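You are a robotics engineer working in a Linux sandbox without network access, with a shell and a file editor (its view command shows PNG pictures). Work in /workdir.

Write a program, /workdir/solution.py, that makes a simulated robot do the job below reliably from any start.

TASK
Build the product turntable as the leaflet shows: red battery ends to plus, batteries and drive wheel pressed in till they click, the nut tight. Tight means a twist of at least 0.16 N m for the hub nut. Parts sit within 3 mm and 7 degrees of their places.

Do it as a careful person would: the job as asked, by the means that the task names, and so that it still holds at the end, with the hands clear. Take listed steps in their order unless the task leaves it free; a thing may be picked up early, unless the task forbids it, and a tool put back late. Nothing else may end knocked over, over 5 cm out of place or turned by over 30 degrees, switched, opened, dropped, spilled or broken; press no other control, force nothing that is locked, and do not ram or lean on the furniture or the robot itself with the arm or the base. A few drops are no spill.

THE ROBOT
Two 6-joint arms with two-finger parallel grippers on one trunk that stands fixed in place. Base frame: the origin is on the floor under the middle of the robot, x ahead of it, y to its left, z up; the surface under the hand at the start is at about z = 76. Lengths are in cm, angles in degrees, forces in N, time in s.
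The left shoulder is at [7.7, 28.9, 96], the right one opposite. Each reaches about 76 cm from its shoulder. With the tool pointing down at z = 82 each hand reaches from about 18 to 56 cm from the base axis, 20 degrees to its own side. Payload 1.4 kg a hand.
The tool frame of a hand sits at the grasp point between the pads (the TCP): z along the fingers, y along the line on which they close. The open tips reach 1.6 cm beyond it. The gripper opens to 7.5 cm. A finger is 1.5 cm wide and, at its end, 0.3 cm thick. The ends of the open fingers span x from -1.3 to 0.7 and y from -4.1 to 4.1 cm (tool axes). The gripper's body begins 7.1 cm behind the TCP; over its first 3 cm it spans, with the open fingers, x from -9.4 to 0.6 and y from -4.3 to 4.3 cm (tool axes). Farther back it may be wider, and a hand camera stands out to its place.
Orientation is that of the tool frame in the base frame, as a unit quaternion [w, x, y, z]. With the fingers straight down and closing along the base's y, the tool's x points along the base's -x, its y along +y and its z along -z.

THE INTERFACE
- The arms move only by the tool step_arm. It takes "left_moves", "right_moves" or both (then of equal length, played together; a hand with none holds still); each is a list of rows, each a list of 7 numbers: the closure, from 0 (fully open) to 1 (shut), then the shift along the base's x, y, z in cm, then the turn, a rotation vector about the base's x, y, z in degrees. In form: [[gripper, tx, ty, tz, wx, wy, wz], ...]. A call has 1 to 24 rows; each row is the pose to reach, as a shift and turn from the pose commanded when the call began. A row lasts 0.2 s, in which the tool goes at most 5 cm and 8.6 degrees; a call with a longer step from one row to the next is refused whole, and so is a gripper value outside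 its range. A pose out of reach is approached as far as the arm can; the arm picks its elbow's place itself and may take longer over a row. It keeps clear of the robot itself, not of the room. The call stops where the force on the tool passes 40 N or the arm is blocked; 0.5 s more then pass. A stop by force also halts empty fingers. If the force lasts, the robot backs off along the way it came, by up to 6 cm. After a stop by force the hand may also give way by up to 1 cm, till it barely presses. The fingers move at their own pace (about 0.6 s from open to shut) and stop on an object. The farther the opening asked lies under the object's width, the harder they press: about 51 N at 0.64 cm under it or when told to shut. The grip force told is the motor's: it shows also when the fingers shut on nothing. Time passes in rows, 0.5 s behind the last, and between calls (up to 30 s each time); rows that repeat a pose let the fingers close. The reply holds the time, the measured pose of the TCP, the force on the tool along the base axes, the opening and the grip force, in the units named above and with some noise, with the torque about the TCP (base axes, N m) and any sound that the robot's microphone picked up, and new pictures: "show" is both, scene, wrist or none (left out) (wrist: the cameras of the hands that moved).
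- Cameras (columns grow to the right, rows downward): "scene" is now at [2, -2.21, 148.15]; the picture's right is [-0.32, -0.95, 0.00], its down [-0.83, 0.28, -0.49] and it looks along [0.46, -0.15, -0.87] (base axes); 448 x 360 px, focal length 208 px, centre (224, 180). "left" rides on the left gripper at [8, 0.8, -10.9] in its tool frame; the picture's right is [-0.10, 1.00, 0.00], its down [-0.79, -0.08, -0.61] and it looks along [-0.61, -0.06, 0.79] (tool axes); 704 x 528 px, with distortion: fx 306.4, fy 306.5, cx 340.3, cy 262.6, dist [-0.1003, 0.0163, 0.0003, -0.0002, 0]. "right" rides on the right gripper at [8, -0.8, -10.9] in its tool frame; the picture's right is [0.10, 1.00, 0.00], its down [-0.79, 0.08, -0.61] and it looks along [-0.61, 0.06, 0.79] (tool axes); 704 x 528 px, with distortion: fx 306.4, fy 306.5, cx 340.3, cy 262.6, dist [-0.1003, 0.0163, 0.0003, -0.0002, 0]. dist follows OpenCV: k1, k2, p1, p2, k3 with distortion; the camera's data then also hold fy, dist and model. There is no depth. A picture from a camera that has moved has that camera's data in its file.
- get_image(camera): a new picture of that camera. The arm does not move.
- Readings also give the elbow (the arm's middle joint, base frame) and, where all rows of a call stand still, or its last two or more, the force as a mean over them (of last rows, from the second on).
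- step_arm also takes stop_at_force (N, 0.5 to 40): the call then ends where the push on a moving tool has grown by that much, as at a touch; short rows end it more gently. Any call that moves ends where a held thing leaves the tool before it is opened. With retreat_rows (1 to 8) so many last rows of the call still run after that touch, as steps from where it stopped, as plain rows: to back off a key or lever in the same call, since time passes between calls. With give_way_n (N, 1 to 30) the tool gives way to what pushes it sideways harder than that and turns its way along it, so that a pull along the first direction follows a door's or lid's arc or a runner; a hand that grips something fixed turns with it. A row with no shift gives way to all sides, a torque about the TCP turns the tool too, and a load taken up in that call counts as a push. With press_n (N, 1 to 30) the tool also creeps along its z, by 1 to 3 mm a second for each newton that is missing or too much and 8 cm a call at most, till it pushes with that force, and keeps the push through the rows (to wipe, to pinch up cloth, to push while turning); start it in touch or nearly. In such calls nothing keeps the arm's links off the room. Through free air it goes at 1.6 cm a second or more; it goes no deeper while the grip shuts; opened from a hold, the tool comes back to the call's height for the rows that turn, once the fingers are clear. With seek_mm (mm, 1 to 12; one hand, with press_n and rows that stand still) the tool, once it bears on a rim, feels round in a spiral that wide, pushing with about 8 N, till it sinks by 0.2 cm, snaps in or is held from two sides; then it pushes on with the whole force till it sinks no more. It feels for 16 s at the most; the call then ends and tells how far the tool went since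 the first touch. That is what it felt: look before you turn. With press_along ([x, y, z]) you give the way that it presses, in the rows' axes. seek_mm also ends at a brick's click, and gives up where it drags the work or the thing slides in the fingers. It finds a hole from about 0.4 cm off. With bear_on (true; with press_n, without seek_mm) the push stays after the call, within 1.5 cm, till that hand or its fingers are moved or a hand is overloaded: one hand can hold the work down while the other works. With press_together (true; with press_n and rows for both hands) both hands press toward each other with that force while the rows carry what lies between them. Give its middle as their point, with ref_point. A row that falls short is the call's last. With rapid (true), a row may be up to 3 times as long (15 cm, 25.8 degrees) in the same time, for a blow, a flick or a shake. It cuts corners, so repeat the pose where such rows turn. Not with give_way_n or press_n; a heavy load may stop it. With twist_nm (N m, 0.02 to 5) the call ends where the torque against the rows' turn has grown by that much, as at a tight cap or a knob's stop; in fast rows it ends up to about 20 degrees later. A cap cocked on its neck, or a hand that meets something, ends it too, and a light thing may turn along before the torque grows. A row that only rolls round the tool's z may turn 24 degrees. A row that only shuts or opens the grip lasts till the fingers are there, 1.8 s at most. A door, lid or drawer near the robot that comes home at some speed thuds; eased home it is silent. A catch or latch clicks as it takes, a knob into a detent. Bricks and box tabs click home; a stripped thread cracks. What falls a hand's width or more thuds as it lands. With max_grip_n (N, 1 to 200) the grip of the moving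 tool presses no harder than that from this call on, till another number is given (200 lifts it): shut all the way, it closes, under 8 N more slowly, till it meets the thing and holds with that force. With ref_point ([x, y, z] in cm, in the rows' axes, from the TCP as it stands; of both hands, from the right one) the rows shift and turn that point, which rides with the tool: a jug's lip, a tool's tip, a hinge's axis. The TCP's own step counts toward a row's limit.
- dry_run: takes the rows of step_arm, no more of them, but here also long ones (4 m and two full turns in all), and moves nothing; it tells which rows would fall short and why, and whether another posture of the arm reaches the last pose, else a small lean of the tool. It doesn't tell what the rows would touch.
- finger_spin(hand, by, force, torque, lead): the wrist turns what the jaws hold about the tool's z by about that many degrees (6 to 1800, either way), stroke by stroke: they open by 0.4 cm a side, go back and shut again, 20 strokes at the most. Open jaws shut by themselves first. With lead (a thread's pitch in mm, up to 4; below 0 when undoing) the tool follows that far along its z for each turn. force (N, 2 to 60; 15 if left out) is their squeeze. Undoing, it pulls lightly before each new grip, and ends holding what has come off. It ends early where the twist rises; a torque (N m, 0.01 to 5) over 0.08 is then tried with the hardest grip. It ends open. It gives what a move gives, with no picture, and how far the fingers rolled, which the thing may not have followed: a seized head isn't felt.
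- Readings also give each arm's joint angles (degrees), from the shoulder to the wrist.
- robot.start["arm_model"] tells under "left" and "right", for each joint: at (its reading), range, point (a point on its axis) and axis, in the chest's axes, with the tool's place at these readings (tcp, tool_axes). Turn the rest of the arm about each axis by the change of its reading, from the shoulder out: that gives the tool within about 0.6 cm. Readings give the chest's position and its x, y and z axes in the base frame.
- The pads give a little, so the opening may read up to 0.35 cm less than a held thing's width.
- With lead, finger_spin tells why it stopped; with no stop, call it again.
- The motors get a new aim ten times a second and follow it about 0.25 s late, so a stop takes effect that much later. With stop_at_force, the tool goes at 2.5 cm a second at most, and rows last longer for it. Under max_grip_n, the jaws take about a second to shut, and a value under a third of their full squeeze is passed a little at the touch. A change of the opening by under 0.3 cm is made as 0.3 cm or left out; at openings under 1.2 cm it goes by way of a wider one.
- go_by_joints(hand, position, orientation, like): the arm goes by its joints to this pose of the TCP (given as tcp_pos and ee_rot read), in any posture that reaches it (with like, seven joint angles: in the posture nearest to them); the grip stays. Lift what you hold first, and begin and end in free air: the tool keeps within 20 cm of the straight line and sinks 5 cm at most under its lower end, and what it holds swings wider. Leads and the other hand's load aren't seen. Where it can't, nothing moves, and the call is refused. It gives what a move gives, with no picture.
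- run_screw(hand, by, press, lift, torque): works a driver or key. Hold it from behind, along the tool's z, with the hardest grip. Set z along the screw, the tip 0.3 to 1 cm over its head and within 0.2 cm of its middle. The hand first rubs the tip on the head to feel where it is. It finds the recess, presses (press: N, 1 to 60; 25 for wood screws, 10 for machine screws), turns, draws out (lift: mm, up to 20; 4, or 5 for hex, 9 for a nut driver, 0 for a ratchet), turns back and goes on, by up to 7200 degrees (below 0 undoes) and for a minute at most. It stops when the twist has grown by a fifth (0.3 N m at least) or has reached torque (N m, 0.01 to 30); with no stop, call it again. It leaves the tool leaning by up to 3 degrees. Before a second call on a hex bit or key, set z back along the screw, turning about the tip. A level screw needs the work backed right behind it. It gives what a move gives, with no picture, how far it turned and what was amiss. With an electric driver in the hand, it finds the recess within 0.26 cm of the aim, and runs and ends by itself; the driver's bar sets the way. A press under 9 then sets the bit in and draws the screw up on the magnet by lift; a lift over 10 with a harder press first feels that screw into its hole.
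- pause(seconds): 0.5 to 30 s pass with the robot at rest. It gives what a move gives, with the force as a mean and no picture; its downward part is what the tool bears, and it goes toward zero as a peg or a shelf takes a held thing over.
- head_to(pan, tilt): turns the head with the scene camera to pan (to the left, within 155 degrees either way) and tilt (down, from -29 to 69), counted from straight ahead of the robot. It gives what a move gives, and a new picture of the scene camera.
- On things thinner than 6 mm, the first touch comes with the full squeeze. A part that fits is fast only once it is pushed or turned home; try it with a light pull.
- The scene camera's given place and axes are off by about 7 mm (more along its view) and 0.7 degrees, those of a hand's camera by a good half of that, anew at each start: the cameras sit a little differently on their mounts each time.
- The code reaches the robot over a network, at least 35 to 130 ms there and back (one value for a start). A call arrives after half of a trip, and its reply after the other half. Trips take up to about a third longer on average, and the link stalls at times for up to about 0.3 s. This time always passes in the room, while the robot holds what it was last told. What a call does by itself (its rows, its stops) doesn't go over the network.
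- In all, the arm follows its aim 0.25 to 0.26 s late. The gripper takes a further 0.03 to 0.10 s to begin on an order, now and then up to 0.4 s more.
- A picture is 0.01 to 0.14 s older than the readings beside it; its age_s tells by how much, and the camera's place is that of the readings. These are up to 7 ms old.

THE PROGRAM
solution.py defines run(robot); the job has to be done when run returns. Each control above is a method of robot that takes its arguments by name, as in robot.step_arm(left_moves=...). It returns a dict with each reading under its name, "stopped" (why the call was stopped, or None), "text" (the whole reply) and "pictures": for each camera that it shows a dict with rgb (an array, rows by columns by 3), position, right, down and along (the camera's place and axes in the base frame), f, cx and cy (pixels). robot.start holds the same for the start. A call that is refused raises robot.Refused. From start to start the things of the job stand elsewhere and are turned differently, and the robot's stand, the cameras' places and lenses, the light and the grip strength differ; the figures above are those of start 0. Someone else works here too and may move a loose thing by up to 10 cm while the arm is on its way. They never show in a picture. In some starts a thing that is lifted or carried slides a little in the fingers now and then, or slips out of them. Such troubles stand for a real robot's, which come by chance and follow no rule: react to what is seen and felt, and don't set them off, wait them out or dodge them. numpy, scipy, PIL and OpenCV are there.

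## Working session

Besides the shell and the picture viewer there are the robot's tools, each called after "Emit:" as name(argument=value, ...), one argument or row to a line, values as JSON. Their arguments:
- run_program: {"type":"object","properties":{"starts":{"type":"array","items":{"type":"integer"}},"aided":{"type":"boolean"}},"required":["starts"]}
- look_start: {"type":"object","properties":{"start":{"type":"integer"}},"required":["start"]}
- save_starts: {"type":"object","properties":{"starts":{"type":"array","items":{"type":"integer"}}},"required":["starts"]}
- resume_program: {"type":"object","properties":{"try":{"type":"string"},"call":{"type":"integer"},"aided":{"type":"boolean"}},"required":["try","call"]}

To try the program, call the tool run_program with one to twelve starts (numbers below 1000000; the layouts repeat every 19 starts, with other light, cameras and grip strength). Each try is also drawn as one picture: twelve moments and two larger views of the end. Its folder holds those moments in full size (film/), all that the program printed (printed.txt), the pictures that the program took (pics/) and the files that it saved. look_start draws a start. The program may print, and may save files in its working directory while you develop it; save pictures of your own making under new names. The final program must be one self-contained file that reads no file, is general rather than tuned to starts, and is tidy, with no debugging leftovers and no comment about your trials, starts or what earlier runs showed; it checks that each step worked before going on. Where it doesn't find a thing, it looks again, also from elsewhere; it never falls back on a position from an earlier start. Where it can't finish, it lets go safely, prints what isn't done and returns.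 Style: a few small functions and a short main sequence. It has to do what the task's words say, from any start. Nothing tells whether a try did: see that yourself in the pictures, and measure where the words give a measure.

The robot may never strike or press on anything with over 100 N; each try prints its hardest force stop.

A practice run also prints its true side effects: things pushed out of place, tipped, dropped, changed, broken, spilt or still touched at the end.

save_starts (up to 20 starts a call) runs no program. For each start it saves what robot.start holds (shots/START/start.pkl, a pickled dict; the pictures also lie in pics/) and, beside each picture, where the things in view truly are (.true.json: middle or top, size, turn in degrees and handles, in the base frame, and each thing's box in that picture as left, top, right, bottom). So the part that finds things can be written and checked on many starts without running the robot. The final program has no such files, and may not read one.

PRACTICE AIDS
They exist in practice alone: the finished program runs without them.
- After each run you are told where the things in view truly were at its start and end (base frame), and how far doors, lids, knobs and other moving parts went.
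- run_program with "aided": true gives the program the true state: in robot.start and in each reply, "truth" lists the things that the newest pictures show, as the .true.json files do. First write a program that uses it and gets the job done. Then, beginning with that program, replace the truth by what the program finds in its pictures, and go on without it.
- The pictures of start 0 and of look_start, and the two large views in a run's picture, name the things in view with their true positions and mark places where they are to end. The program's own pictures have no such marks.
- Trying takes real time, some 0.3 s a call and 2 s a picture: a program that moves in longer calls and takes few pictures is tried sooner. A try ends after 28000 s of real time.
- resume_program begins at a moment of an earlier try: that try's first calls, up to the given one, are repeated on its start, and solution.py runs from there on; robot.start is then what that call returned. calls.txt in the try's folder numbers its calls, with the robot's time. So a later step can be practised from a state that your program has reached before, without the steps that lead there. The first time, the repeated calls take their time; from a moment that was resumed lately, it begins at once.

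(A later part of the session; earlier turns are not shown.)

```bash
cd /workdir && cat src/f_arm.py src/g_calibrate.py
```

```text
# ---------------------------------------------------------------- moving an arm

# A joint's command has to lead it by so many times the way that it is to go, and by so many degrees at the most.
DRAG, FRICTION = np.array([0.7, 2.5, 0.7, 0.8, 2, 0.9]), np.array([0.22, 0.85, 0.55, 0.45, 0.42, 0.33])
HELD_UP = 0.8  # a tool that stays so many cm short of its aim has met something
FREE_AIR = LEVEL + 11
PLATFORM_FRONT, PLATFORM_TOP = 16.6, 86.2  # what the arms stand on
NOTHING = np.zeros((0, 3))
LEANS = sorted(range(-50, 51), key=abs)


class Trouble(Exception):
    """A step did not work."""


class Arm:
    """One arm. Its poses are true ones: what the motors read, corrected by the arm's calibration."""

    def __init__(self, robot, side):
        self.robot, self.side, self.chain = robot, side, Chain(robot.start, side)
        self.sign = 1 if side == "left" else -1
        self.errors, self.sag, self.gains = np.zeros(9), np.zeros(6), np.ones(3)
        self.closure, self.load, self.other, self.seen, self.heard = 0.0, NOTHING, None, [], ""
        self.columns = np.vstack([ring(r, z, 2) + self.chain.foot * [1, y, 0] for r, y in ((6.5, 1), (9, -1)) for z in range(86, 112, 2)])
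        self.note(robot.start)
        self.aim = self.chain.inverse(self.read)
        self.mount = inv(self.read) @ View(robot.start["pictures"][side]).T

    def note(self, reply):
        w, *xyz = reply[self.side + "_ee_rot"]
        self.read = pose(reply[self.side + "_tcp_pos"], Rotation.from_quat([*xyz, w]).as_matrix())
        self.force, self.moment, self.width = (np.array(reply[self.side + name]) for name in ("_ft_force", "_moment", "_width"))

    def true(self, q, errors=None):
        errors = self.errors if errors is None else errors
        return moved(self.chain.forward(q + errors[:6]), errors[6:])

    def joints(self, T):
        return self.chain.inverse(moved(T, -self.errors[6:])) - self.errors[:6]

    @property
    def q(self):
        return self.chain.inverse(self.read)

    @property
    def pose(self):
        return self.true(self.q)

    def step(self, path, **options):
        """One call that leads the command through these joint angles."""
        start, poses = self.chain.forward(self.aim), [self.chain.forward(q) for q in path]
        rows = [[self.closure, *(T - start)[:3, 3].tolist(), *rotvec(T @ inv(start)).tolist()] for T in poses]
        try:
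            reply = self.robot.step_arm(**{self.side + "_moves": rows}, **options)
        except self.robot.Refused as refusal:
            raise Trouble(f"a move of the {self.side} arm was refused: {refusal}") from None
        self.note(reply)
        self.aim, self.heard = path[-1], self.heard + str(reply.get("heard") or "")
        if reply["stopped"] or "out of reach" in reply["text"]:
            self.aim = self.q + self.sag
            raise Trouble(f"the {self.side} arm was stopped: {reply['stopped'] or 'out of reach'}")

    def follow(self, stops, pace):
        """Lead the command through these joint angles at no more than pace cm a row."""
        path = [self.aim]
        for q in stops:
            count = 1
            while True:
                part = np.linspace(path[-1], q, count + 1)
                poses = [self.chain.forward(p) for p in part]
                size = max(max(norm(g[:3]) / pace, norm(g[3:]) / 8) for g in map(gap, poses, poses[1:]))
                if size <= 1:
                    break
                count = max(count + 1, int(count * size))
            path += list(part[1:])
        for first in range(1, len(path), 24):
            self.step(path[first:first + 24])

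    def within_limits(self, T):
        """Joint angles that bring the tool to T, leaning as little as the joints' limits allow."""
        across = unit(np.cross(Z, T[:3, 3] - self.chain.foot))
        q = self.joints(np.array([pose(T[:3, 3], rot(across * lean) @ T[:3, :3]) for lean in LEANS]))
        pitches = np.minimum(q - self.chain.limits[:, 0], self.chain.limits[:, 1] - q)[:, 1:4].min(1)
        return q[np.minimum(pitches, 3).argmax()].clip(*(self.chain.limits + [3, -3]).T)

    def glide(self, poses, pace=0.7, learn=0.0):
        """Go through these poses, each joint's command leading by its sag and its friction. In free air, learn the sag from the miss.
        In touch, the soft arm presses with 4 to 10 N for each cm that a pose lies beyond it."""
        q, goals, path = self.q, [self.within_limits(T) for T in poses], []
        slack = self.aim - self.sag - q
        slack = np.where(slack * (goals[0] - q) > 0, slack.clip(-FRICTION, FRICTION), 0) * 0.6
        for goal in goals:
            slack, q = np.clip(slack + DRAG * (goal - q), -FRICTION, FRICTION), goal
            path.append(q + self.sag + slack)
        self.follow(path, pace)
        self.sag = np.clip(self.sag + learn * (q - self.q), -4, 4)

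    def straight(self, goal, **options):
        """Go to a pose along a straight line."""
        start = self.pose
        step = gap(start, goal)
        self.glide([nudged(start, step * share) for share in np.linspace(0, 1, 2 + int(norm(step[:3]) / 0.6))[1:]], **options)

    def settle(self, T, tolerance):
        """Come to rest at T in free air. The joints stick, so it takes a few goes."""
        for attempt in range(8):
            self.glide([T], learn=0.3)
            miss = (self.pose - T)[:3, 3]
            if norm(miss * [1, 1, 0.5]) < tolerance * (1 + attempt / 6):
                return
            if attempt > 1 and norm(miss) > HELD_UP:
                raise Trouble(f"the {self.side} arm doesn't get to its aim")

    def sink(self, goal, up, height, lowest=-1.3):
        """Go down toward a goal from a height over it until the tool is held up. Returns the height that is left."""
        while True:
            height -= 0.35
            self.glide([moved(goal, up * height)])
            left = (self.pose - goal)[:3, 3] @ up
            if left - height > HELD_UP or height < lowest:
                return left

    def rub(self, centre, radius):
        """Feel round a pose in a spiral, out and in again."""
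        self.glide([moved(centre, heading(50 * row) * radius * min(1, (row + 2) / 14, (22 - row) / 3)) for row in range(23)], pace=1.5)

    def press_till_click(self, up):
        start = self.pose
        for depth in np.arange(1.2, 6.5, 0.5):
            if "snap" not in self.heard and self.force @ up < 28:
                self.glide([moved(start, -up * depth)])
                log('press', depth, self.force, (self.pose - start)[:3, 3], self.heard)
        return "snap" in self.heard

    def relax(self):
        self.follow([self.q + self.sag], 0.7)

    def set_opening(self, width, **options):
        self.closure = closure_for(width)
        self.step([self.aim] * 2, **options)

    def lift_needed(self, T):
        return max(0, FREE_AIR - apply(T, np.vstack([gripper_corners(self.width), self.load]))[:, 2].min())

    def cleared(self, T):
        """T raised into the free air and moved off the arm's own column."""
        out = unit((T[:3, 3] - self.chain.foot) * [1, 1, 0])
        return moved(T, Z * self.lift_needed(T) + out * max(0, 9 - ((apply(T, gripper_corners(OPEN)) - self.chain.foot) @ out).min()))

    def travel(self, goal, opening=None):
        """Go to a pose by way of the free air above the work."""
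        start = self.pose
        rise, fall = ([moved(T, Z * z) for z in np.linspace(0, self.lift_needed(T), 1 + int(np.ceil(self.lift_needed(T) / 2.5)))] for T in (start, goal))
        across = [self.true(q) for q in np.linspace(self.within_limits(rise[-1]), self.within_limits(fall[-1]), 2 + int(norm(gap(start, goal)) / 25))]
        if opening is not None and opening > self.width + 1 and len(rise) > 1:
            self.glide(rise[1:], pace=3)
            rise = []
        self.closure = self.closure if opening is None else closure_for(opening)
        self.glide(rise[1:] + [self.cleared(T) for T in across[1:-1]] + fall[::-1], pace=3, learn=0.8)

    def park(self):
        goal = pose([26, 45 * self.sign, 98], DOWN)
        if norm((self.pose - goal)[:3, 3]) > 4:
            self.travel(goal)

    def look(self):
        view = View(self.robot.get_image(camera=self.side)["pictures"][self.side], self.gains)
        view.arm, view.q, view.width = self, self.q, self.width
        return self.place_view(view)

    def place_view(self, view):
        """Give a view of this hand's camera its calibrated pose, and mask the gripper in it."""
        tool = self.true(view.q)
        view.T, view.hidden[:] = tool @ self.mount, 0
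        for side in (1, -1):
            for piece in ([FINGER_OUTSIDE[:6], FINGER_INSIDE[:4]], [FINGER_OUTSIDE[5:], FINGER_INSIDE[3:], FINGER_ROOT[1:]]):
                view.hide(apply(tool, finger_points(np.vstack(piece), view.width, side)))
        view.hide(apply(tool, block_corners(np.array([[-9.5, -6, -9], [1, 6, -5.4]]))))
        return view

    def costs(self, poses, obstacles, floor, width, opening, lift=0):
        """How awkward each pose is for this arm: leaning, near a joint's limit, or close to things. Infinite where it can't be taken."""
        lean = angle(poses[:, :3, 2], -Z)
        room = self.chain.room(self.joints(np.array([poses, moved(poses, Z * lift), moved(poses, -poses[:, :3, 2] * min(lift, 3))]))).min(0)
        cost = np.where((lean < 64) & (room > 4), (lean / 30) ** 2 + (np.maximum(14 - room, 0) / 8) ** 2, np.inf)
        usable = np.flatnonzero(np.isfinite(cost))
        if len(usable):
            R, p = poses[usable, :3, :3], poses[usable, :3, 3]
            corners = gripper_corners(opening)
            x, _, z = np.moveaxis(R @ corners.T + p[:, :, None], 1, 0)
            tips, body = z[:, corners[:, 2] > 0].min(1) - floor + 0.25, (z[:, corners[:, 2] < 0].min(1) - LEVEL - 0.3) * 0.4
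            height = np.minimum(np.minimum(tips, body), np.maximum(x - PLATFORM_FRONT, z - PLATFORM_TOP).min(1))
            obstacles = np.vstack([obstacles, self.columns])
            near = obstacles[norm(obstacles - p.mean(0), axis=1) < 19 + norm(p - p.mean(0), axis=1).max()]
            local = ((near - p[:, None]) @ R).astype(np.float32)
            clearance = np.minimum(gripper_distance(local, width, opening).min(1, initial=9), height)
            cost[usable] += np.where(clearance > -0.15, (np.maximum(0.55 - clearance, 0) / 0.2) ** 2, np.inf)
        return cost

    def vantage(self, target, wish, distance, obstacles, floor):
        """The cost and pose of the best place from which the camera sees a target over the fingertips, looking about along wish."""
        turns = np.array([rot(Z * yaw) @ rot(Y * pitch) @ DOWN for yaw in range(-180, 180, 12) for pitch in (12, 0, -10, -20, -30, -40)])
        sight, reaches = turns @ unit([-0.36, 0, 1]), np.array([1, 1.2, 1.45, 1.75, 2.1])
        poses = np.array([pose(target - s * distance * r - R @ self.mount[:3, 3], R) for r in reaches for R, s in zip(turns, sight)])
        cost = self.costs(poses, obstacles + Z * 1.5, floor, OPEN, OPEN) + np.add.outer(8 * (reaches - 1), (angle(sight, wish) / 15) ** 2).ravel()
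        return cost.min(), poses[cost.argmin()]


# ---------------------------------------------------------------- calibration

ERROR_SPREAD = np.array([1, 1, 1, 3, 1.5, 3, 0.15, 0.15, 0.15])
SIGHTING_SPREAD = np.array([0.08, 0.08, 0.08, 0.25, 0.25, 0.25])


def calibrate_camera(arm, views):
    """Find where the camera truly sits from the open fingers in its pictures."""
    outline = finger_edges(OPEN)
    for view in views:
        view.T, view.hidden[:] = arm.mount, 0
    guesses = [pose(T[:3, 3]) for view in views[:3] for T in ranked(view, lambda eye: outline, [np.eye(4)], 1.3)]
    T, quality = best_of(fit_pose(views, lambda eye: outline, T, [0.5] * 3 + [0.02] * 3, (8, 6, 4, 3, 2)) for T in guesses)
    if quality < 0.4:
        raise Trouble(f"the {arm.side} camera doesn't make out its fingers")
    arm.mount = inv(T) @ arm.mount


def calibrate_joints(arms):
    """Find the joints' offsets with which all that the arms have seen shows one level base. Returns that base's pose."""
    arms = [arm for arm in arms if arm.seen]
    q, T = arms[0].seen[0]
    first = arms[0].true(q) @ T
    first = pose([*first[:2, 3], LEVEL], rot(Z * np.degrees(np.arctan2(first[1, 0], first[0, 0]))))

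    def base(x):
        return nudged(first, [*x[:3], 0, 0, x[3]])

    def misfit(x):
        errors = x[4:].reshape(-1, 9)
        misses = [gap(base(x), arm.true(q, e) @ T) for arm, e in zip(arms, errors) for q, T in arm.seen]
        return np.r_[(misses / SIGHTING_SPREAD).ravel(), (errors / ERROR_SPREAD).ravel(), x[2] / 0.15]

    x = least_squares(misfit, np.r_[np.zeros(4), *(arm.errors for arm in arms)], loss="soft_l1", f_scale=2, max_nfev=30).x
    for arm, errors in zip(arms, x[4:].reshape(-1, 9)):
        arm.errors = errors
    return base(x)


def calibrate(arm, views, product, centre):
    """Calibrate an arm, its camera's place and its colours from views of the base."""
    calibrate_camera(arm, views)
    arm.seen, colours = [], {}
    for view in views + views:
        arm.place_view(view)
        if view not in colours:
            T, quality = (search_base(view, product, centre, 18) if product.pose is None
                          else find_base(view, product, [product.pose], 2 if arm.seen else 5))
            if quality > 0.6:
                arm.seen.append((view.q, inv(arm.true(view.q)) @ T))
                uv = view.project(apply(T, np.vstack([ring(r, 1.5, 0.3) for r in np.arange(1, 7.6, 0.5)])))
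                colours[view] = view.sample(uv[view.shows(uv)]).mean(0)
                product.pose = calibrate_joints([arm.other, arm])
    misses = [norm(gap(product.pose, arm.true(q) @ T)[:3]) for q, T in arm.seen]
    log('calibrated', arm.side, arm.errors, np.array(misses))
    if len(misses) < 2 or np.median(misses) > 0.5:
        raise Trouble(f"the {arm.side} camera doesn't see the base well enough")
    gains = 60 / np.median(list(colours.values()), axis=0)
    arm.gains = arm.gains * gains
    for view in views:
        view.smooth *= gains.astype(np.float32)
```

```bash
cd /workdir && cat src/h_bench.py src/i_plan.py
```

```text
# ---------------------------------------------------------------- knowing where things are

# What a camera looks at, as an offset from a centre (mirrored for the right arm), and by how much it turns for it.
CLOSE_LOOKS = [((0, 0), 0), ((-2, 2), 55), ((-2, 2), -55)]
SURVEY = CLOSE_LOOKS + [((-9, 16), 0), ((5, 20), 0), ((15, 6), 0)]
WIDE_SURVEY = [((-12, 2), -30), ((-10, 20), 30), ((-4, 34), 0), ((12, 30), -30), ((6, 14), 30), ((20, 12), 0), ((18, -2), 30)]


class Bench:
    """The arms, the product, and the parts that still lie about."""

    def __init__(self, robot):
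        self.robot, self.product, self.board, self.ribs = robot, Product(), None, NOTHING
        self.arms = left, right = Arm(robot, "left"), Arm(robot, "right")
        left.other, right.other = right, left
        self.loose = [Part(kind) for kind in PARTS]

    def obstacles(self, but=None):
        return np.vstack([self.product.points(), self.ribs] + [part.points() for part in self.loose if part is not but and part.pose is not None])

    def nearest_first(self, point):
        return sorted(self.arms, key=lambda arm: norm(arm.chain.foot - point))

    def look_at(self, arm, target, turn, distance, obstacles, floor):
        """A view of the target, from the arm's side or turned from there. None if the arm has no place to look from."""
        wish = rot(Z * turn) @ unit((target - arm.chain.foot) * [1, 1, 0]) * 0.5 - Z
        cost, T = arm.vantage(target, wish, distance, obstacles, floor)
        if np.isfinite(cost):
            arm.other.park()
            with suppress(Trouble):
                arm.travel(T, OPEN)
            return arm.look()

    def look_around(self, arm, centre, looks):
        views = [self.look_at(arm, centre + [x, y * arm.sign, 1], turn, 27, NOTHING, FREE_AIR + 0.5) for (x, y), turn in looks]
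        return [view for view in views if view]

    def set_up(self):
        """Spot the base with the head's camera and survey the bench around it."""
        for pan in (0, 20, -20):
            for arm in self.arms:
                arm.park()
            view = View(self.robot.head_to(pan=pan, tilt=55)["pictures"]["scene"])
            for centre in base_spots(view, self.product, np.array([48, 0, LEVEL]), 28)[:2]:
                try:
                    return self.survey(centre)
                except Trouble as trouble:
                    print(f"Looking again: {trouble}.")
        raise Trouble("the base wasn't found")

    def survey(self, centre):
        """Calibrate both arms on the base, and find the parts and the bare board."""
        self.product.pose, all_views = None, []
        for arm in self.arms:
            arm.errors, arm.seen = np.zeros(9), []
        for arm in self.nearest_first(centre):
            views = self.look_around(arm, centre, SURVEY)
            calibrate(arm, views, self.product, centre)
            all_views += views
        views, centre = [view.arm.place_view(view) for view in all_views], self.product.pose[:3, 3]
        self.find_parts(views, self.loose, centre, 42, LEVEL)
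        self.board, self.ribs = find_boards(views, centre)

    def find_parts(self, views, parts, centre, reach, level):
        """Give each of these parts the free place at which the views agree best that one of its kind lies."""
        seen = {}
        for part in parts:
            part.pose = None
        for part in parts:
            kind = part.kind
            if kind.name not in seen:
                seen[kind.name] = [s for view in views for s in sightings(view, kind, centre, reach, level)]
            free = [s for s in seen[kind.name] if not self.is_known(s) and (level > LEVEL or not self.on_base(s.T))]
            support, T = max((agreed(s, free, kind.shape) for s in free), key=lambda entry: entry[0], default=(0, None))
            part.pose = T if support > 0.9 else None
            log('found', kind.name, round(support, 2), T is not None and T[:3, 3], T is not None and T[:3, 2])

    def on_base(self, T):
        return norm((T - self.product.pose)[:2, 3]) < 7.5

    def is_known(self, sighting):
        """Whether a sighting falls on a part whose place is known already."""
        known = [(part.pose, part.shape.radius - 1) for part in self.loose if part.pose is not None]
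        known += [(self.product.pose @ T, 0) for _, T in self.product.fitted]
        return any(off_ray(sighting, T[:3, 3]) < max(1.4, radius) for T, radius in known)

    def see_base(self, view):
        """Update the base's pose from a view. Returns whether it shows."""
        T, quality = find_base(view, self.product, [self.product.pose], 1.5)
        if quality < 0.5:
            T, quality = search_base(view, self.product, self.product.pose[:3, 3], 16)
        log('base', round(quality, 2), None if T is None else gap(self.product.pose, T))
        if quality >= 0.5:
            self.product.pose = T
        return quality >= 0.5

    def locate_base(self):
        centre = self.product.pose[:3, 3]
        for look in SURVEY:
            for arm in self.nearest_first(centre):
                if any(self.see_base(view) for view in self.look_around(arm, centre, [look])):
                    return
        raise Trouble("the base wasn't found again")

    def inspect(self, part):
        """Look at a part closely from two sides. Returns whether it is there."""
        kind, target, views, seen = part.kind, part.pose[:3, 3], [], []
        level = min(target[2] - kind.shape.resting_height(part.pose[:3, 2]), LEVEL + (7.5 if self.on_base(part.pose) else 0.8))
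        target = np.r_[target[:2], level + kind.shape.resting_height(part.pose[:3, 2])]
        for turn in (-45, 45, 0):
            view = len(seen) < 2 and self.look_at(self.nearest_first(target)[0], target, turn, 17 + 0.8 * kind.shape.radius, self.obstacles(), target[2] + 2)
            if view:
                found = [s for s in sightings(view, kind, target, 5 + kind.shape.radius, level, 8) if off_ray(s, target) < 2.5]
                log('inspect', kind.name, [(s.T[:3, 3], s.T[:3, 2], round(s.quality, 2)) for s in found])
                seen += sorted(found, key=lambda s: off_ray(s, target) / 5 - s.quality)[:1]
                views.append(view)
        T, quality = fused(seen, views, kind.shape) if seen else (None, 0)
        log('fused', T is not None and T[:3, 3], T is not None and T[:3, 2], round(quality, 2), tr(kind.name, near=target))
        if quality > 0.35:
            part.pose = T
        return quality > 0.35

    def locate(self, part):
        """Find a part's exact pose. If it isn't where it was, search around there, then all over the bench, then in the product."""
        if part.pose is not None and self.inspect(part):
            return
        base, top = self.product.pose[:3, 3], LEVEL + (4.9 if self.product.covered() else 1)
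        last = base if part.pose is None else np.r_[part.pose[:2, 3], LEVEL]
        for centre, arms, looks, reach, level in ((last, 1, CLOSE_LOOKS, 18, LEVEL), (base, 2, WIDE_SURVEY, 48, LEVEL), (base, 2, CLOSE_LOOKS, 9, top)):
            views = [view for arm in self.nearest_first(centre)[:arms] for view in self.look_around(arm, centre, looks)]
            self.find_parts(views, [part], centre, reach, level)
            if part.pose is not None and self.inspect(part):
                return
        part.pose = None
        raise Trouble(f"the {part.kind.name} wasn't found")

    def resting_places(self, part):
        """A few places on the bare board, well apart, that have room for this part."""
        (points, room), places = self.board, []
        room = np.minimum(room, cKDTree(self.obstacles(part)[:, :2]).query(points[:, :2])[0] - 1)
        score = np.where(room > norm(part.shape.profile, axis=1).max() + 0.7, np.minimum(room, 4.5) - 0.04 * norm(points[:, :2] - [35, 0], axis=1), -np.inf)
        while len(places) < 5 and np.isfinite(score.max(initial=-np.inf)):
            places.append(points[score.argmax()])
            score[norm(points - places[-1], axis=1) < 7] = -np.inf
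        return places

    def add(self, part, T):
        self.loose.remove(part)
        self.product.fitted.append((part.shape, T))

    def take_back(self, kind):
        """The one part of this kind, counted as loose again if it was the last to be fitted."""
        if self.product.fitted[-1][0] is kind.shape:
            self.loose.append(Part(kind))
            self.loose[-1].pose = self.product.pose @ self.product.fitted.pop()[1]
        return next(part for part in self.loose if part.kind is kind)

    def shows_seated(self, view, shape, T):
        if not view or not self.see_base(view):
            return False
        seen, quality = refit(view, shape.among(solids_at(inv(T), self.product.solids)), self.product.pose @ T, 0.4, [0.15, 0.15, 0.15, 2, 2, 2])
        miss = gap(self.product.pose @ T, seen)
        log('confirm', round(quality, 2), (inv(self.product.pose) @ seen - T)[:3, 3], miss[3:], [rel_truth(k.name) for k in PARTS if k.shape is shape][0])
        return quality > 0.3 and off_ray(Sighting(seen, quality, view), apply(self.product.pose, T[:3, 3])) < 0.3 and norm(miss[3:5]) < 10

    def confirm(self, arm, part, T):
        """Add a part to the product if it is seen at the pose T in the base, from where the hand is or from two other sides."""
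        self.add(part, T)
        target = apply(self.product.pose, T[:3, 3])
        for turn in (None, -50, 50):
            view = arm.look() if turn is None else self.look_at(arm, target, turn, 20, self.obstacles(), FREE_AIR - 2)
            if self.shows_seated(view, part.shape, T):
                return True
        self.product.fitted.pop()
        self.loose.append(part)
        return False


# ---------------------------------------------------------------- choosing arm and grip

ROOM, LEAST_ROOM = 1.2, 0.6  # how much wider than a part the fingers open to take it and to let it go
RELAY = 6  # the cost of setting a part down on the way
Holds = namedtuple("Holds", "costs poses")
Carry = namedtuple("Carry", "arm grip start end to_seat")
RANDOM = np.random.default_rng(0)


def alike(kind, T):
    """The poses in which a part looks as it does at T."""
    up = T[2, :3]
    T = T @ turned(Z * np.degrees(np.arctan2(up[1], up[0])))
    return np.array([T @ turned(X * flip) @ turned(Z * turn) for flip in (0, 180)[:1 + kind.reversible] for turn in range(0, 360, 10)])


def holds(arms, kind, T, obstacles, room, lift=3, shuffle=0):
    """For each arm and grip: the lowest cost of holding a part at T that way, and the part's pose for it. shuffle lets others get a turn."""
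    poses, floor = alike(kind, T), T[2, 3] - kind.shape.resting_height(T[:3, 2])
    costs = np.array([arm.costs(poses @ grip.T, obstacles, floor, grip.width, grip.width + room, lift) + grip.cost / 2
                      for arm in arms for grip in kind.grips])
    costs += shuffle * (RANDOM.random((len(costs), 1)) + np.cos(np.linspace(0, 4 * np.pi, len(poses)) + RANDOM.uniform(0, 7)) / 2)
    return Holds(costs.min(1), poses[costs.argmin(1)])


def easiest_part(bench, kind, shuffle):
    """The part of this kind that is easiest to take; first of all one that has been left in the base."""
    def cost(part):
        if part.pose is None:
            return np.inf
        return min(99, holds(bench.arms, kind, part.pose, bench.obstacles(part), ROOM, 3, shuffle).costs.min()) - 100 * bench.on_base(part.pose)

    return min((part for part in bench.loose if part.kind is kind), key=cost)


def relays(bench, part, fitting):
    """For each way of resting a part on the board: its holds as it is set down, and the cost from there to its seat."""
    kind, obstacles, setting, taking = part.kind, bench.obstacles(part), [], []
    for place in bench.resting_places(part):
        for axis in kind.rests:
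            settled = Z if axis[2] > 0.7 else unit(axis * [1, 1, 0])
            let_go, lying = (along(place + Z * kind.shape.resting_height(a), a) for a in (axis, settled))
            setting.append(holds(bench.arms, kind, let_go, obstacles, LEAST_ROOM))
            taking.append(holds(bench.arms, kind, lying, obstacles, ROOM).costs + RELAY + angle(axis, settled) / 15)
    direct = [(costs + fitting.costs).min() for costs in taking]
    return [(here, min(rest, *((costs + there.costs).min() + more for there, more in zip(setting, direct))))
            for here, costs, rest in zip(setting, taking, direct)]


def plan(bench, part, seat, shuffle):
    """The first carry on the easiest way of a part to its seat, which may lead over resting places."""
    kind, obstacles = part.kind, bench.obstacles(part)
    taking = holds(bench.arms, kind, part.pose, obstacles, ROOM, 3, shuffle)
    fitting = holds(bench.arms, kind, bench.product.pose @ seat.T, obstacles, LEAST_ROOM, seat.hover + 0.5, shuffle)
    ends = [(fitting, 0)]
    if (taking.costs + fitting.costs).min() > RELAY + 2:
        ends += relays(bench, part, fitting)
    costs = np.array([taking.costs + end.costs + rest for end, rest in ends])
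    if not np.isfinite(costs.min()):
        raise Trouble(f"no arm can take the {kind.name} to its place")
    to, way = np.unravel_index(costs.argmin(), costs.shape)
    arm, grip = divmod(way, len(kind.grips))
    log('plan', kind.name, 'to', to, bench.arms[arm].side, 'grip', grip, 'take %.1f end %.1f total %.1f direct %.1f' % (taking.costs[way], ends[to][0].costs[way], costs.min(), costs[0].min()), ends[to][0].poses[way][:3, 3], ends[to][0].poses[way][:3, 2])
    return Carry(bench.arms[arm], kind.grips[grip], taking.poses[way], ends[to][0].poses[way], to == 0)
```

```bash
cd /workdir && cat src/j_handle.py src/k_nut.py src/z_main.py dev.py
```

```text
# ---------------------------------------------------------------- taking, carrying and fitting a part

def backed(T, distance):
    return T @ pose(-Z * distance)


class Hand:
    """An arm at work on one part. hold is the part's pose in the tool's axes while it is held."""

    def __init__(self, bench, part, carry):
        self.bench, self.part, self.shape, self.name = bench, part, part.shape, part.kind.name
        self.carry, self.arm, self.grip, self.hold = carry, carry.arm, carry.grip, None
        self.standoff = TIP + 0.6 - apply(inv(self.grip.T), self.shape.points)[:, 2].min()
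        part.pose = carry.start

    def see_part(self):
        """Find the part anew before the open fingers. Returns the tool's pose for taking it."""
        T, quality = refit(self.arm.look(), self.shape, self.part.pose, 1.2, [0.3, 0.3, 0.3, 2, 2, 2])
        log('see_part', round(quality, 2), (T - self.part.pose)[:3, 3], round(angle(T[:3, 2], self.part.pose[:3, 2]), 1))
        if quality < 0.35:
            raise Trouble(f"the {self.name} isn't where it was")
        self.part.pose = T
        return T @ self.grip.T

    def take(self):
        arm, grip = self.arm, self.grip
        arm.other.park()
        arm.travel(backed(self.part.pose @ grip.T, self.standoff + 2), grip.width + ROOM)
        arm.settle(backed(self.see_part(), self.standoff), 0.15)
        goal = self.see_part()
        arm.settle(backed(goal, self.standoff - 0.2), 0.12)
        arm.straight(goal)
        for _ in range(3):
            if norm(gap(goal, arm.pose)[:3]) > 0.17:
                arm.glide([goal])
        log('at part', gap(goal, arm.pose), arm.force)
        if norm(gap(goal, arm.pose)[:3]) > 0.6:
            raise Trouble(f"the fingers don't get round the {self.name}")
        middle = (inv(arm.pose) @ self.part.pose)[:3, 3]
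        arm.set_opening(0, max_grip_n=self.part.kind.squeeze)
        log('width', arm.width, grip.width)
        self.check_width()
        self.hold = pose(middle * [1, 0, 1], grip.T[:3, :3].T)
        arm.load = apply(self.hold, self.shape.points)
        arm.straight(moved(arm.pose, Z * 4))
        self.see_hold(arm.look())

    def check_width(self):
        if not -0.55 < self.arm.width - self.grip.width < 0.25:
            raise Trouble(f"the {self.name} isn't held as it should be")

    def see_hold(self, view):
        """Find how the part sits in the fingers, and mask it in the view."""
        self.check_width()
        tool, closing = self.arm.pose, self.hold[1, :3]
        gripper, view.hidden = view.hidden, np.zeros_like(view.hidden)
        model = self.shape.among(solids_at(inv(self.hold), finger_solids(self.arm.width))).edges
        slack, fits = np.r_[0.1 - 0.05 * abs(closing), 0.5 + 1.5 * abs(closing)], []
        for tilt in (0, -8, 8, -18, 18):
            start = tool @ self.hold @ turned(closing * tilt)
            for guess in [start] + ranked(view, model, [start], 1):
                T, quality = fit_pose([view], model, guess, slack, (4, 3, 2, 2))
                fits.append((T, quality - 0.08 * (guess is not start) - 0.1 * (tilt != 0)))
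        T, quality = best_of(fits)
        log('hold', round(quality, 2), gap(self.hold, inv(tool) @ T), (inv(tool) @ T)[:3, 3])
        if quality < 0.3:
            raise Trouble(f"the {self.name} has shifted in the fingers")
        self.hold, self.part.pose, view.hidden = inv(tool) @ T, T, gripper
        view.hide(self.part.points())

    def look_down(self, at_base=True):
        view = self.arm.look()
        self.see_hold(view)
        if at_base and not self.bench.see_base(view):
            raise Trouble("the base isn't where it was")

    def bring(self, T, hover):
        """Bring the part to hover cm over the pose T in the base, as the hand's camera sees both. The platter hides the base
        from there, so with it the base is seen from the side first."""
        arm, product, wide = self.arm, self.bench.product, self.shape is PLATTER
        over = product.pose @ moved(T, Z * hover) @ inv(self.hold)
        lookouts = [moved(over, Z * arm.lift_needed(over)) @ pose(np.array([-2, y, 0]) * wide) for y in (14, -14)]
        arm.travel(max(lookouts, key=lambda lookout: arm.chain.room(arm.joints(lookout))))
        self.look_down()
        arm.travel(product.pose @ moved(T, Z * (hover + 0.6)) @ inv(self.hold))
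        for attempt in range(6):
            arm.settle(product.pose @ moved(T, Z * hover) @ inv(self.hold), 0.07)
            self.look_down(at_base=not wide)
            miss = (inv(product.pose) @ self.part.pose - moved(T, Z * hover))[:3]
            log('miss', miss[:, 3], np.degrees(miss[:, 2]))
            if norm(miss[:2, 3]) < 0.12 + 0.03 * attempt and abs(miss[2, 3]) < 0.35 and norm(miss[:, 2]) < 0.04 + 0.01 * attempt:
                return
        raise Trouble(f"the {self.name} doesn't come to rest over its place")

    def feel_in(self, T, seat):
        """Lower the part to the pose T in the base; where it is held up, feel round. Returns whether it went in."""
        arm, base = self.arm, self.bench.product.pose
        goal, up = base @ T @ inv(self.hold), base[:3, 2]
        left = arm.sink(goal, up, seat.hover)
        log('sunk', round(left, 2), arm.force, (arm.pose - goal)[:3, 3], arm.heard, rel_truth(self.name))
        for radius in (0.3, 0.5, 0.7):
            if left > seat.entered:
                arm.rub(moved(goal, up * (left - 0.45)), radius)
                log('rubbed', arm.force, (arm.pose - goal)[:3, 3])
                left = arm.sink(goal, up, left - 0.45)
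                log('rub', round(left, 2), arm.force, (arm.pose - goal)[:3, 3], arm.heard, rel_truth(self.name), tr('turntable base'))
        return -0.6 < left <= seat.entered and (not seat.clicks or arm.press_till_click(up))

    def fit(self, seat):
        """Take the part to its seat and check it there: by its click, or else by eye."""
        T = inv(self.bench.product.pose) @ self.carry.end
        self.take()
        for _ in range(3):
            self.bring(T, seat.hover)
            self.arm.heard = ""
            if self.feel_in(T, seat):
                self.let_go()
                if seat.clicks:
                    return self.bench.add(self.part, T)
                if self.bench.confirm(self.arm, self.part, T):
                    return None
                raise Trouble(f"the {self.name} doesn't sit right")
            self.arm.relax()
        raise Trouble(f"the {self.name} doesn't go into its place")

    def set_down(self, T):
        """Lower the part onto the board, where it is to have about the pose T."""
        goal = T @ inv(self.hold)
        self.arm.travel(moved(goal, Z * 2))
        self.check_width()
        left = self.arm.sink(goal, Z, 2, lowest=-2.2)
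        log('set down', round(left, 2), self.arm.force)
        self.part.pose = self.arm.pose @ self.hold

    def relay(self):
        self.take()
        self.set_down(self.carry.end)
        self.let_go()

    def let_go(self):
        arm, self.hold = self.arm, None
        arm.relax()
        arm.set_opening(max(arm.width + LEAST_ROOM * arm.closure, self.grip.width + LEAST_ROOM))
        arm.load = NOTHING
        arm.straight(backed(arm.pose, self.standoff + 1))

    def give_up(self):
        """Get the hand free. What it still holds goes back to where it was taken from."""
        if self.hold is not None:
            self.part.pose = self.arm.pose @ self.hold
            with suppress(Trouble):
                if self.arm.width > 0.5:
                    self.set_down(self.carry.start)
        with suppress(Trouble):
            self.let_go()


# ---------------------------------------------------------------- tightening the nut

NUT_LOOSE, NUT_HOME, NUT_PITCH = 8.0, 7.28, 0.125
TURNING_GRIPS = grips(UPRIGHT, 2.95, 0.25, (0, 8, 16, 24, 32))
TURNING_OPENING, TIGHT = 5.5, 0.18


def longest_stroke(bench):
    """The arm and the tool's poses in the nut's axes, 10 degrees apart and clockwise, for the best stroke round the hub."""
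    strokes, hub, obstacles = [], bench.product.pose @ pose(Z * NUT_LOOSE), bench.obstacles()
    obstacles = obstacles[norm(obstacles - hub[:3, 3], axis=1) > 1.8]
    for arm in bench.arms:
        for grip in TURNING_GRIPS:
            circle = np.array([turned(Z * -turn) @ grip.T for turn in range(0, 360, 10)])
            costs = arm.costs(hub @ circle, obstacles, LEVEL, grip.width, TURNING_OPENING, 2)
            for first in range(36):
                run = np.roll(costs, -first)[:19]
                run = run[:np.cumprod(run < 4).sum()]
                if len(run) > 3:
                    strokes.append((len(run) / (1 + run.mean()), arm, np.roll(circle, -first, 0)[:len(run)]))
    if not strokes:
        raise Trouble("no arm can turn the hub nut")
    return max(strokes, key=lambda stroke: stroke[0])[1:]


def twist(arm, hub):
    """The torque that the hand feels about the hub's axis."""
    return (arm.moment + np.cross((arm.pose - hub)[:3, 3] / 100, arm.force)) @ hub[:3, 2]


class Wrench:
    """Turns the nut stroke by stroke, and keeps count of the turns and of the twists felt while the nut ran free."""

    def __init__(self, bench):
        self.bench, self.turns, self.free = bench, 0, {}

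    def nut(self):
        return pose(Z * max(NUT_HOME, NUT_LOOSE - self.turns * NUT_PITCH))

    def stroke(self, arm, hub, poses):
        """Turn the gripped nut through one stroke. Returns True as soon as it has twisted back twice running."""
        stride, firm = 3 if self.turns < 4.5 else 1, 0
        for first in range(1, len(poses), stride):
            steps, free = poses[first:first + stride], self.free.setdefault((arm.side, (first - 1) // 3), [])
            arm.glide(moved(hub, -Z * (0.45 if self.turns < 1.5 else 0.1)) @ steps, pace=2)
            self.turns += len(steps) / 36
            log('tw', round(self.turns, 2), round(twist(arm, hub), 2), len(free) and round(np.median(free), 2), arm.force)
            if free and twist(arm, hub) > np.median(free) + TIGHT:
                firm += 1
            else:
                firm = 0
                free.append(twist(arm, hub))
            if firm == 2:
                return True
        return False

    def turn_till_tight(self):
        bench, product, tight = self.bench, self.bench.product, False
        arm, poses = longest_stroke(bench)
        log('stroke', arm.side, len(poses), round(angle(poses[0][:3, 2], -Z)))
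        arm.other.park()
        arm.travel(product.pose @ pose(Z * (NUT_LOOSE + 3.5)) @ poses[0], TURNING_OPENING)
        while not tight:
            if self.turns > 9:
                raise Trouble("the hub nut doesn't get tight")
            if not bench.see_base(arm.look()):
                raise Trouble("the base isn't where it was")
            hub = product.pose @ self.nut()
            arm.straight(hub @ poses[0])
            arm.settle(hub @ poses[0], 0.15)
            arm.set_opening(0, max_grip_n=38)
            if not 2.4 < arm.width < 3.2:
                raise Trouble("the hub nut isn't between the fingers")
            tight = self.stroke(arm, hub, poses)
            log('turns %.2f' % self.turns, arm.width, tr('hub nut', 'turntable base'))
            arm.relax()
            arm.set_opening(TURNING_OPENING)
            arm.glide([backed(arm.pose, 3)] if tight else moved(hub, Z) @ poses[::-1], pace=3, learn=0.3)
        return arm


# ---------------------------------------------------------------- the job

def fit_next(bench, seat):
    """Get a part into a seat. After a mishap, free the hand, look where things are and try another way."""
    mishaps = 0
    for _ in range(10):
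        part, hand = easiest_part(bench, seat.kind, mishaps), None
        try:
            bench.locate(part)
            hand = Hand(bench, part, plan(bench, part, seat, mishaps))
            if hand.carry.to_seat:
                return hand.fit(seat)
            hand.relay()
        except Trouble as trouble:
            print(f"Trying again: {trouble}.")
            mishaps += 1
            if hand:
                hand.give_up()
            bench.locate_base()
            if hand and norm((part.pose - bench.product.pose @ seat.T)[:2, 3]) < 2:
                part.pose = bench.product.pose @ seat.T
                if not seat.clicks and bench.confirm(hand.arm, part, seat.T):
                    return None
    raise Trouble(f"the {seat.kind.name} could not be fitted")


def free_hand(arm):
    """Open fingers that are shut, and take the hand away."""
    with suppress(Trouble):
        if arm.closure == 1:
            arm.relax()
            arm.set_opening(arm.width + ROOM)
        arm.park()


def tighten(bench, seat):
    """Tighten the nut that has been put on, and see that it has run down. If it has come off instead, put it on again."""
    wrench = Wrench(bench)
    for _ in range(4):
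        try:
            arm = wrench.turn_till_tight()
            if bench.confirm(arm, bench.take_back(NUTS), pose(Z * NUT_HOME)):
                return
            raise Trouble("the hub nut is stiff but not seen down on the hub")
        except Trouble as trouble:
            print(f"Trying again: {trouble}.")
            for arm in bench.arms:
                free_hand(arm)
            bench.locate_base()
            nut, arm = bench.take_back(NUTS), bench.nearest_first(bench.product.pose[:3, 3])[0]
            if not bench.confirm(arm, nut, wrench.nut()):
                wrench.turns = 0
                if not bench.confirm(arm, nut, seat.T):
                    fit_next(bench, seat)
    raise Trouble("the hub nut could not be tightened")


def run(robot):
    bench, to_do = Bench(robot), list(SEATS)
    try:
        bench.set_up()
        while to_do:
            fit_next(bench, to_do[0])
            if to_do[0].kind is NUTS:
                tighten(bench, to_do[0])
            to_do.pop(0)
        print("The turntable is built.")
    except Trouble as trouble:
        print(f"Stopped: {trouble}. Not done: {', '.join(seat.kind.name for seat in to_do)}.")
    for arm in bench.arms:
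        free_hand(arm)


# ================================================================ development only
import pickle, time, builtins, os
np.set_printoptions(suppress=True,precision=2,linewidth=200)
REPLAY=os.environ.get('REPLAY')
LOG=None if REPLAY else open('log.txt','w')
SPY=[]
def log(*a): builtins.print(f'[{SPY[0].n if SPY else 0}]',*a,file=LOG,flush=True)
TRUTH={}
def _strip(o):
    o=dict(o)
    if o.get('pictures'): o['pictures']={k:{a:b for a,b in p.items() if a!='rgb'} for k,p in o['pictures'].items()}
    return o
QUIET=('time_s','left joints','right joints','stops so far','left_','right_','chest','head pan','picture','Picture','truth')
class Spy:
    def __init__(s,r):
        s.r=r; s.n=0; s.start=r.start; s.Refused=r.Refused; s.take(r.start); SPY[:]=[s]
        s.f=None if REPLAY else open('calls.pkl','wb')
        s.save('start',{},r.start)
    def save(s,k,a,o):
        if s.f: pickle.dump((k,a,_strip(o)),s.f); s.f.flush()
    def take(s,o):
        if o.get('truth'):
            for n in {t['name'] for t in o['truth']}: TRUTH[n]=[t for t in o['truth'] if t['name']==n]
    def __getattr__(s,k):
        def f(**a):
            try: o=getattr(s.r,k)(**a)
            except s.Refused as e:
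                s.save(k,a,{'refused':str(e)}); log('REFUSED',k,e); raise
            s.n+=1; s.take(o); s.save(k,a,o)
            extra=[l for l in o.get('text','').split('\n') if l.strip() and not l.startswith(QUIET)]
            if (o.get('stopped') or extra) and k!='get_image': log('>>',k,o.get('stopped'),' / '.join(extra)[:400])
            return o
        return f
_look=Arm.look
def look(self):
    v=_look(self); v.n=self.robot.n; v.side=self.side; v.gains=self.gains; REPLAY and VIEWS.append(v); return v
Arm.look=look
VIEWS=[]

def save_state(b,tag):
    arms=[{k:v for k,v in a.__dict__.items() if k not in('robot','other')} for a in b.arms]
    names={id(k.shape):i for i,k in enumerate(PARTS)}
    for a in arms: a['chain']=a['chain'].__dict__
    if not REPLAY: pickle.dump(dict(arms=arms,board=b.board,ribs=b.ribs,base=b.product.pose,fitted=[(names[id(s)],T) for s,T in b.product.fitted],loose=[(names[id(p.shape)],p.pose) for p in b.loose]),open(f'state_{tag}.pkl','wb'))
    log('STATE',tag,'call',b.robot.n,'cpu %.0f'%time.process_time(),'wall %.0f'%(time.time()-T0))
T0=time.time()
def load_state(robot,path):
    d=pickle.load(open(path,'rb')); b=Bench.__new__(Bench); b.robot=robot; b.product=Product(); b.board=d.get('board'); b.ribs=d.get('ribs',NOTHING)
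    b.arms=[Arm.__new__(Arm) for _ in range(2)]
    for a,o,s in zip(b.arms,b.arms[::-1],d['arms']):
        c=Chain.__new__(Chain); c.__dict__.update(s['chain']); a.__dict__.update(s); a.chain=c; a.robot=robot; a.other=o; a.columns=np.vstack([ring(r, z, 2) + a.chain.foot * [1, y, 0] for r, y in ((6.5, 1), (9, -1)) for z in range(86, 112, 2)])
    b.product.pose=d['base']; b.product.fitted=[(PARTS[i].shape,T) for i,T in d['fitted']]; b.loose=[]
    for i,T in d['loose']: b.loose.append(Part(PARTS[i])); b.loose[-1].pose=T
    return b
def rel_truth(name):
    if 'turntable base' not in TRUTH: return ''
    B=TRUTH['turntable base'][0]; R=rot(Z*B['yaw'])
    return [(R.T@(np.array(t['centre'])-B['centre'])+Z*3.9,t.get('tilt')) for t in TRUTH.get(name,[]) if norm(np.array(t['centre'])[:2]-B['centre'][:2])<9]
def tr(*names,near=None): return [(t['centre'],t['yaw'],t['tilt']) for n in names for t in TRUTH.get(n,[]) if near is None or norm(t['centre']-near)<4]
def print(*a): builtins.print(*a); log('PRINT',*a)
_fit_next,_tighten,_run=fit_next,tighten,run
def fit_next(bench,seat):
    save_state(bench,len(bench.product.fitted)); return _fit_next(bench,seat)
def tighten(bench,seat):
    save_state(bench,'nut'); return _tighten(bench,seat)
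def run(robot):
    try: _run(Spy(robot))
    except Exception:
        import traceback; log(traceback.format_exc()); raise
```

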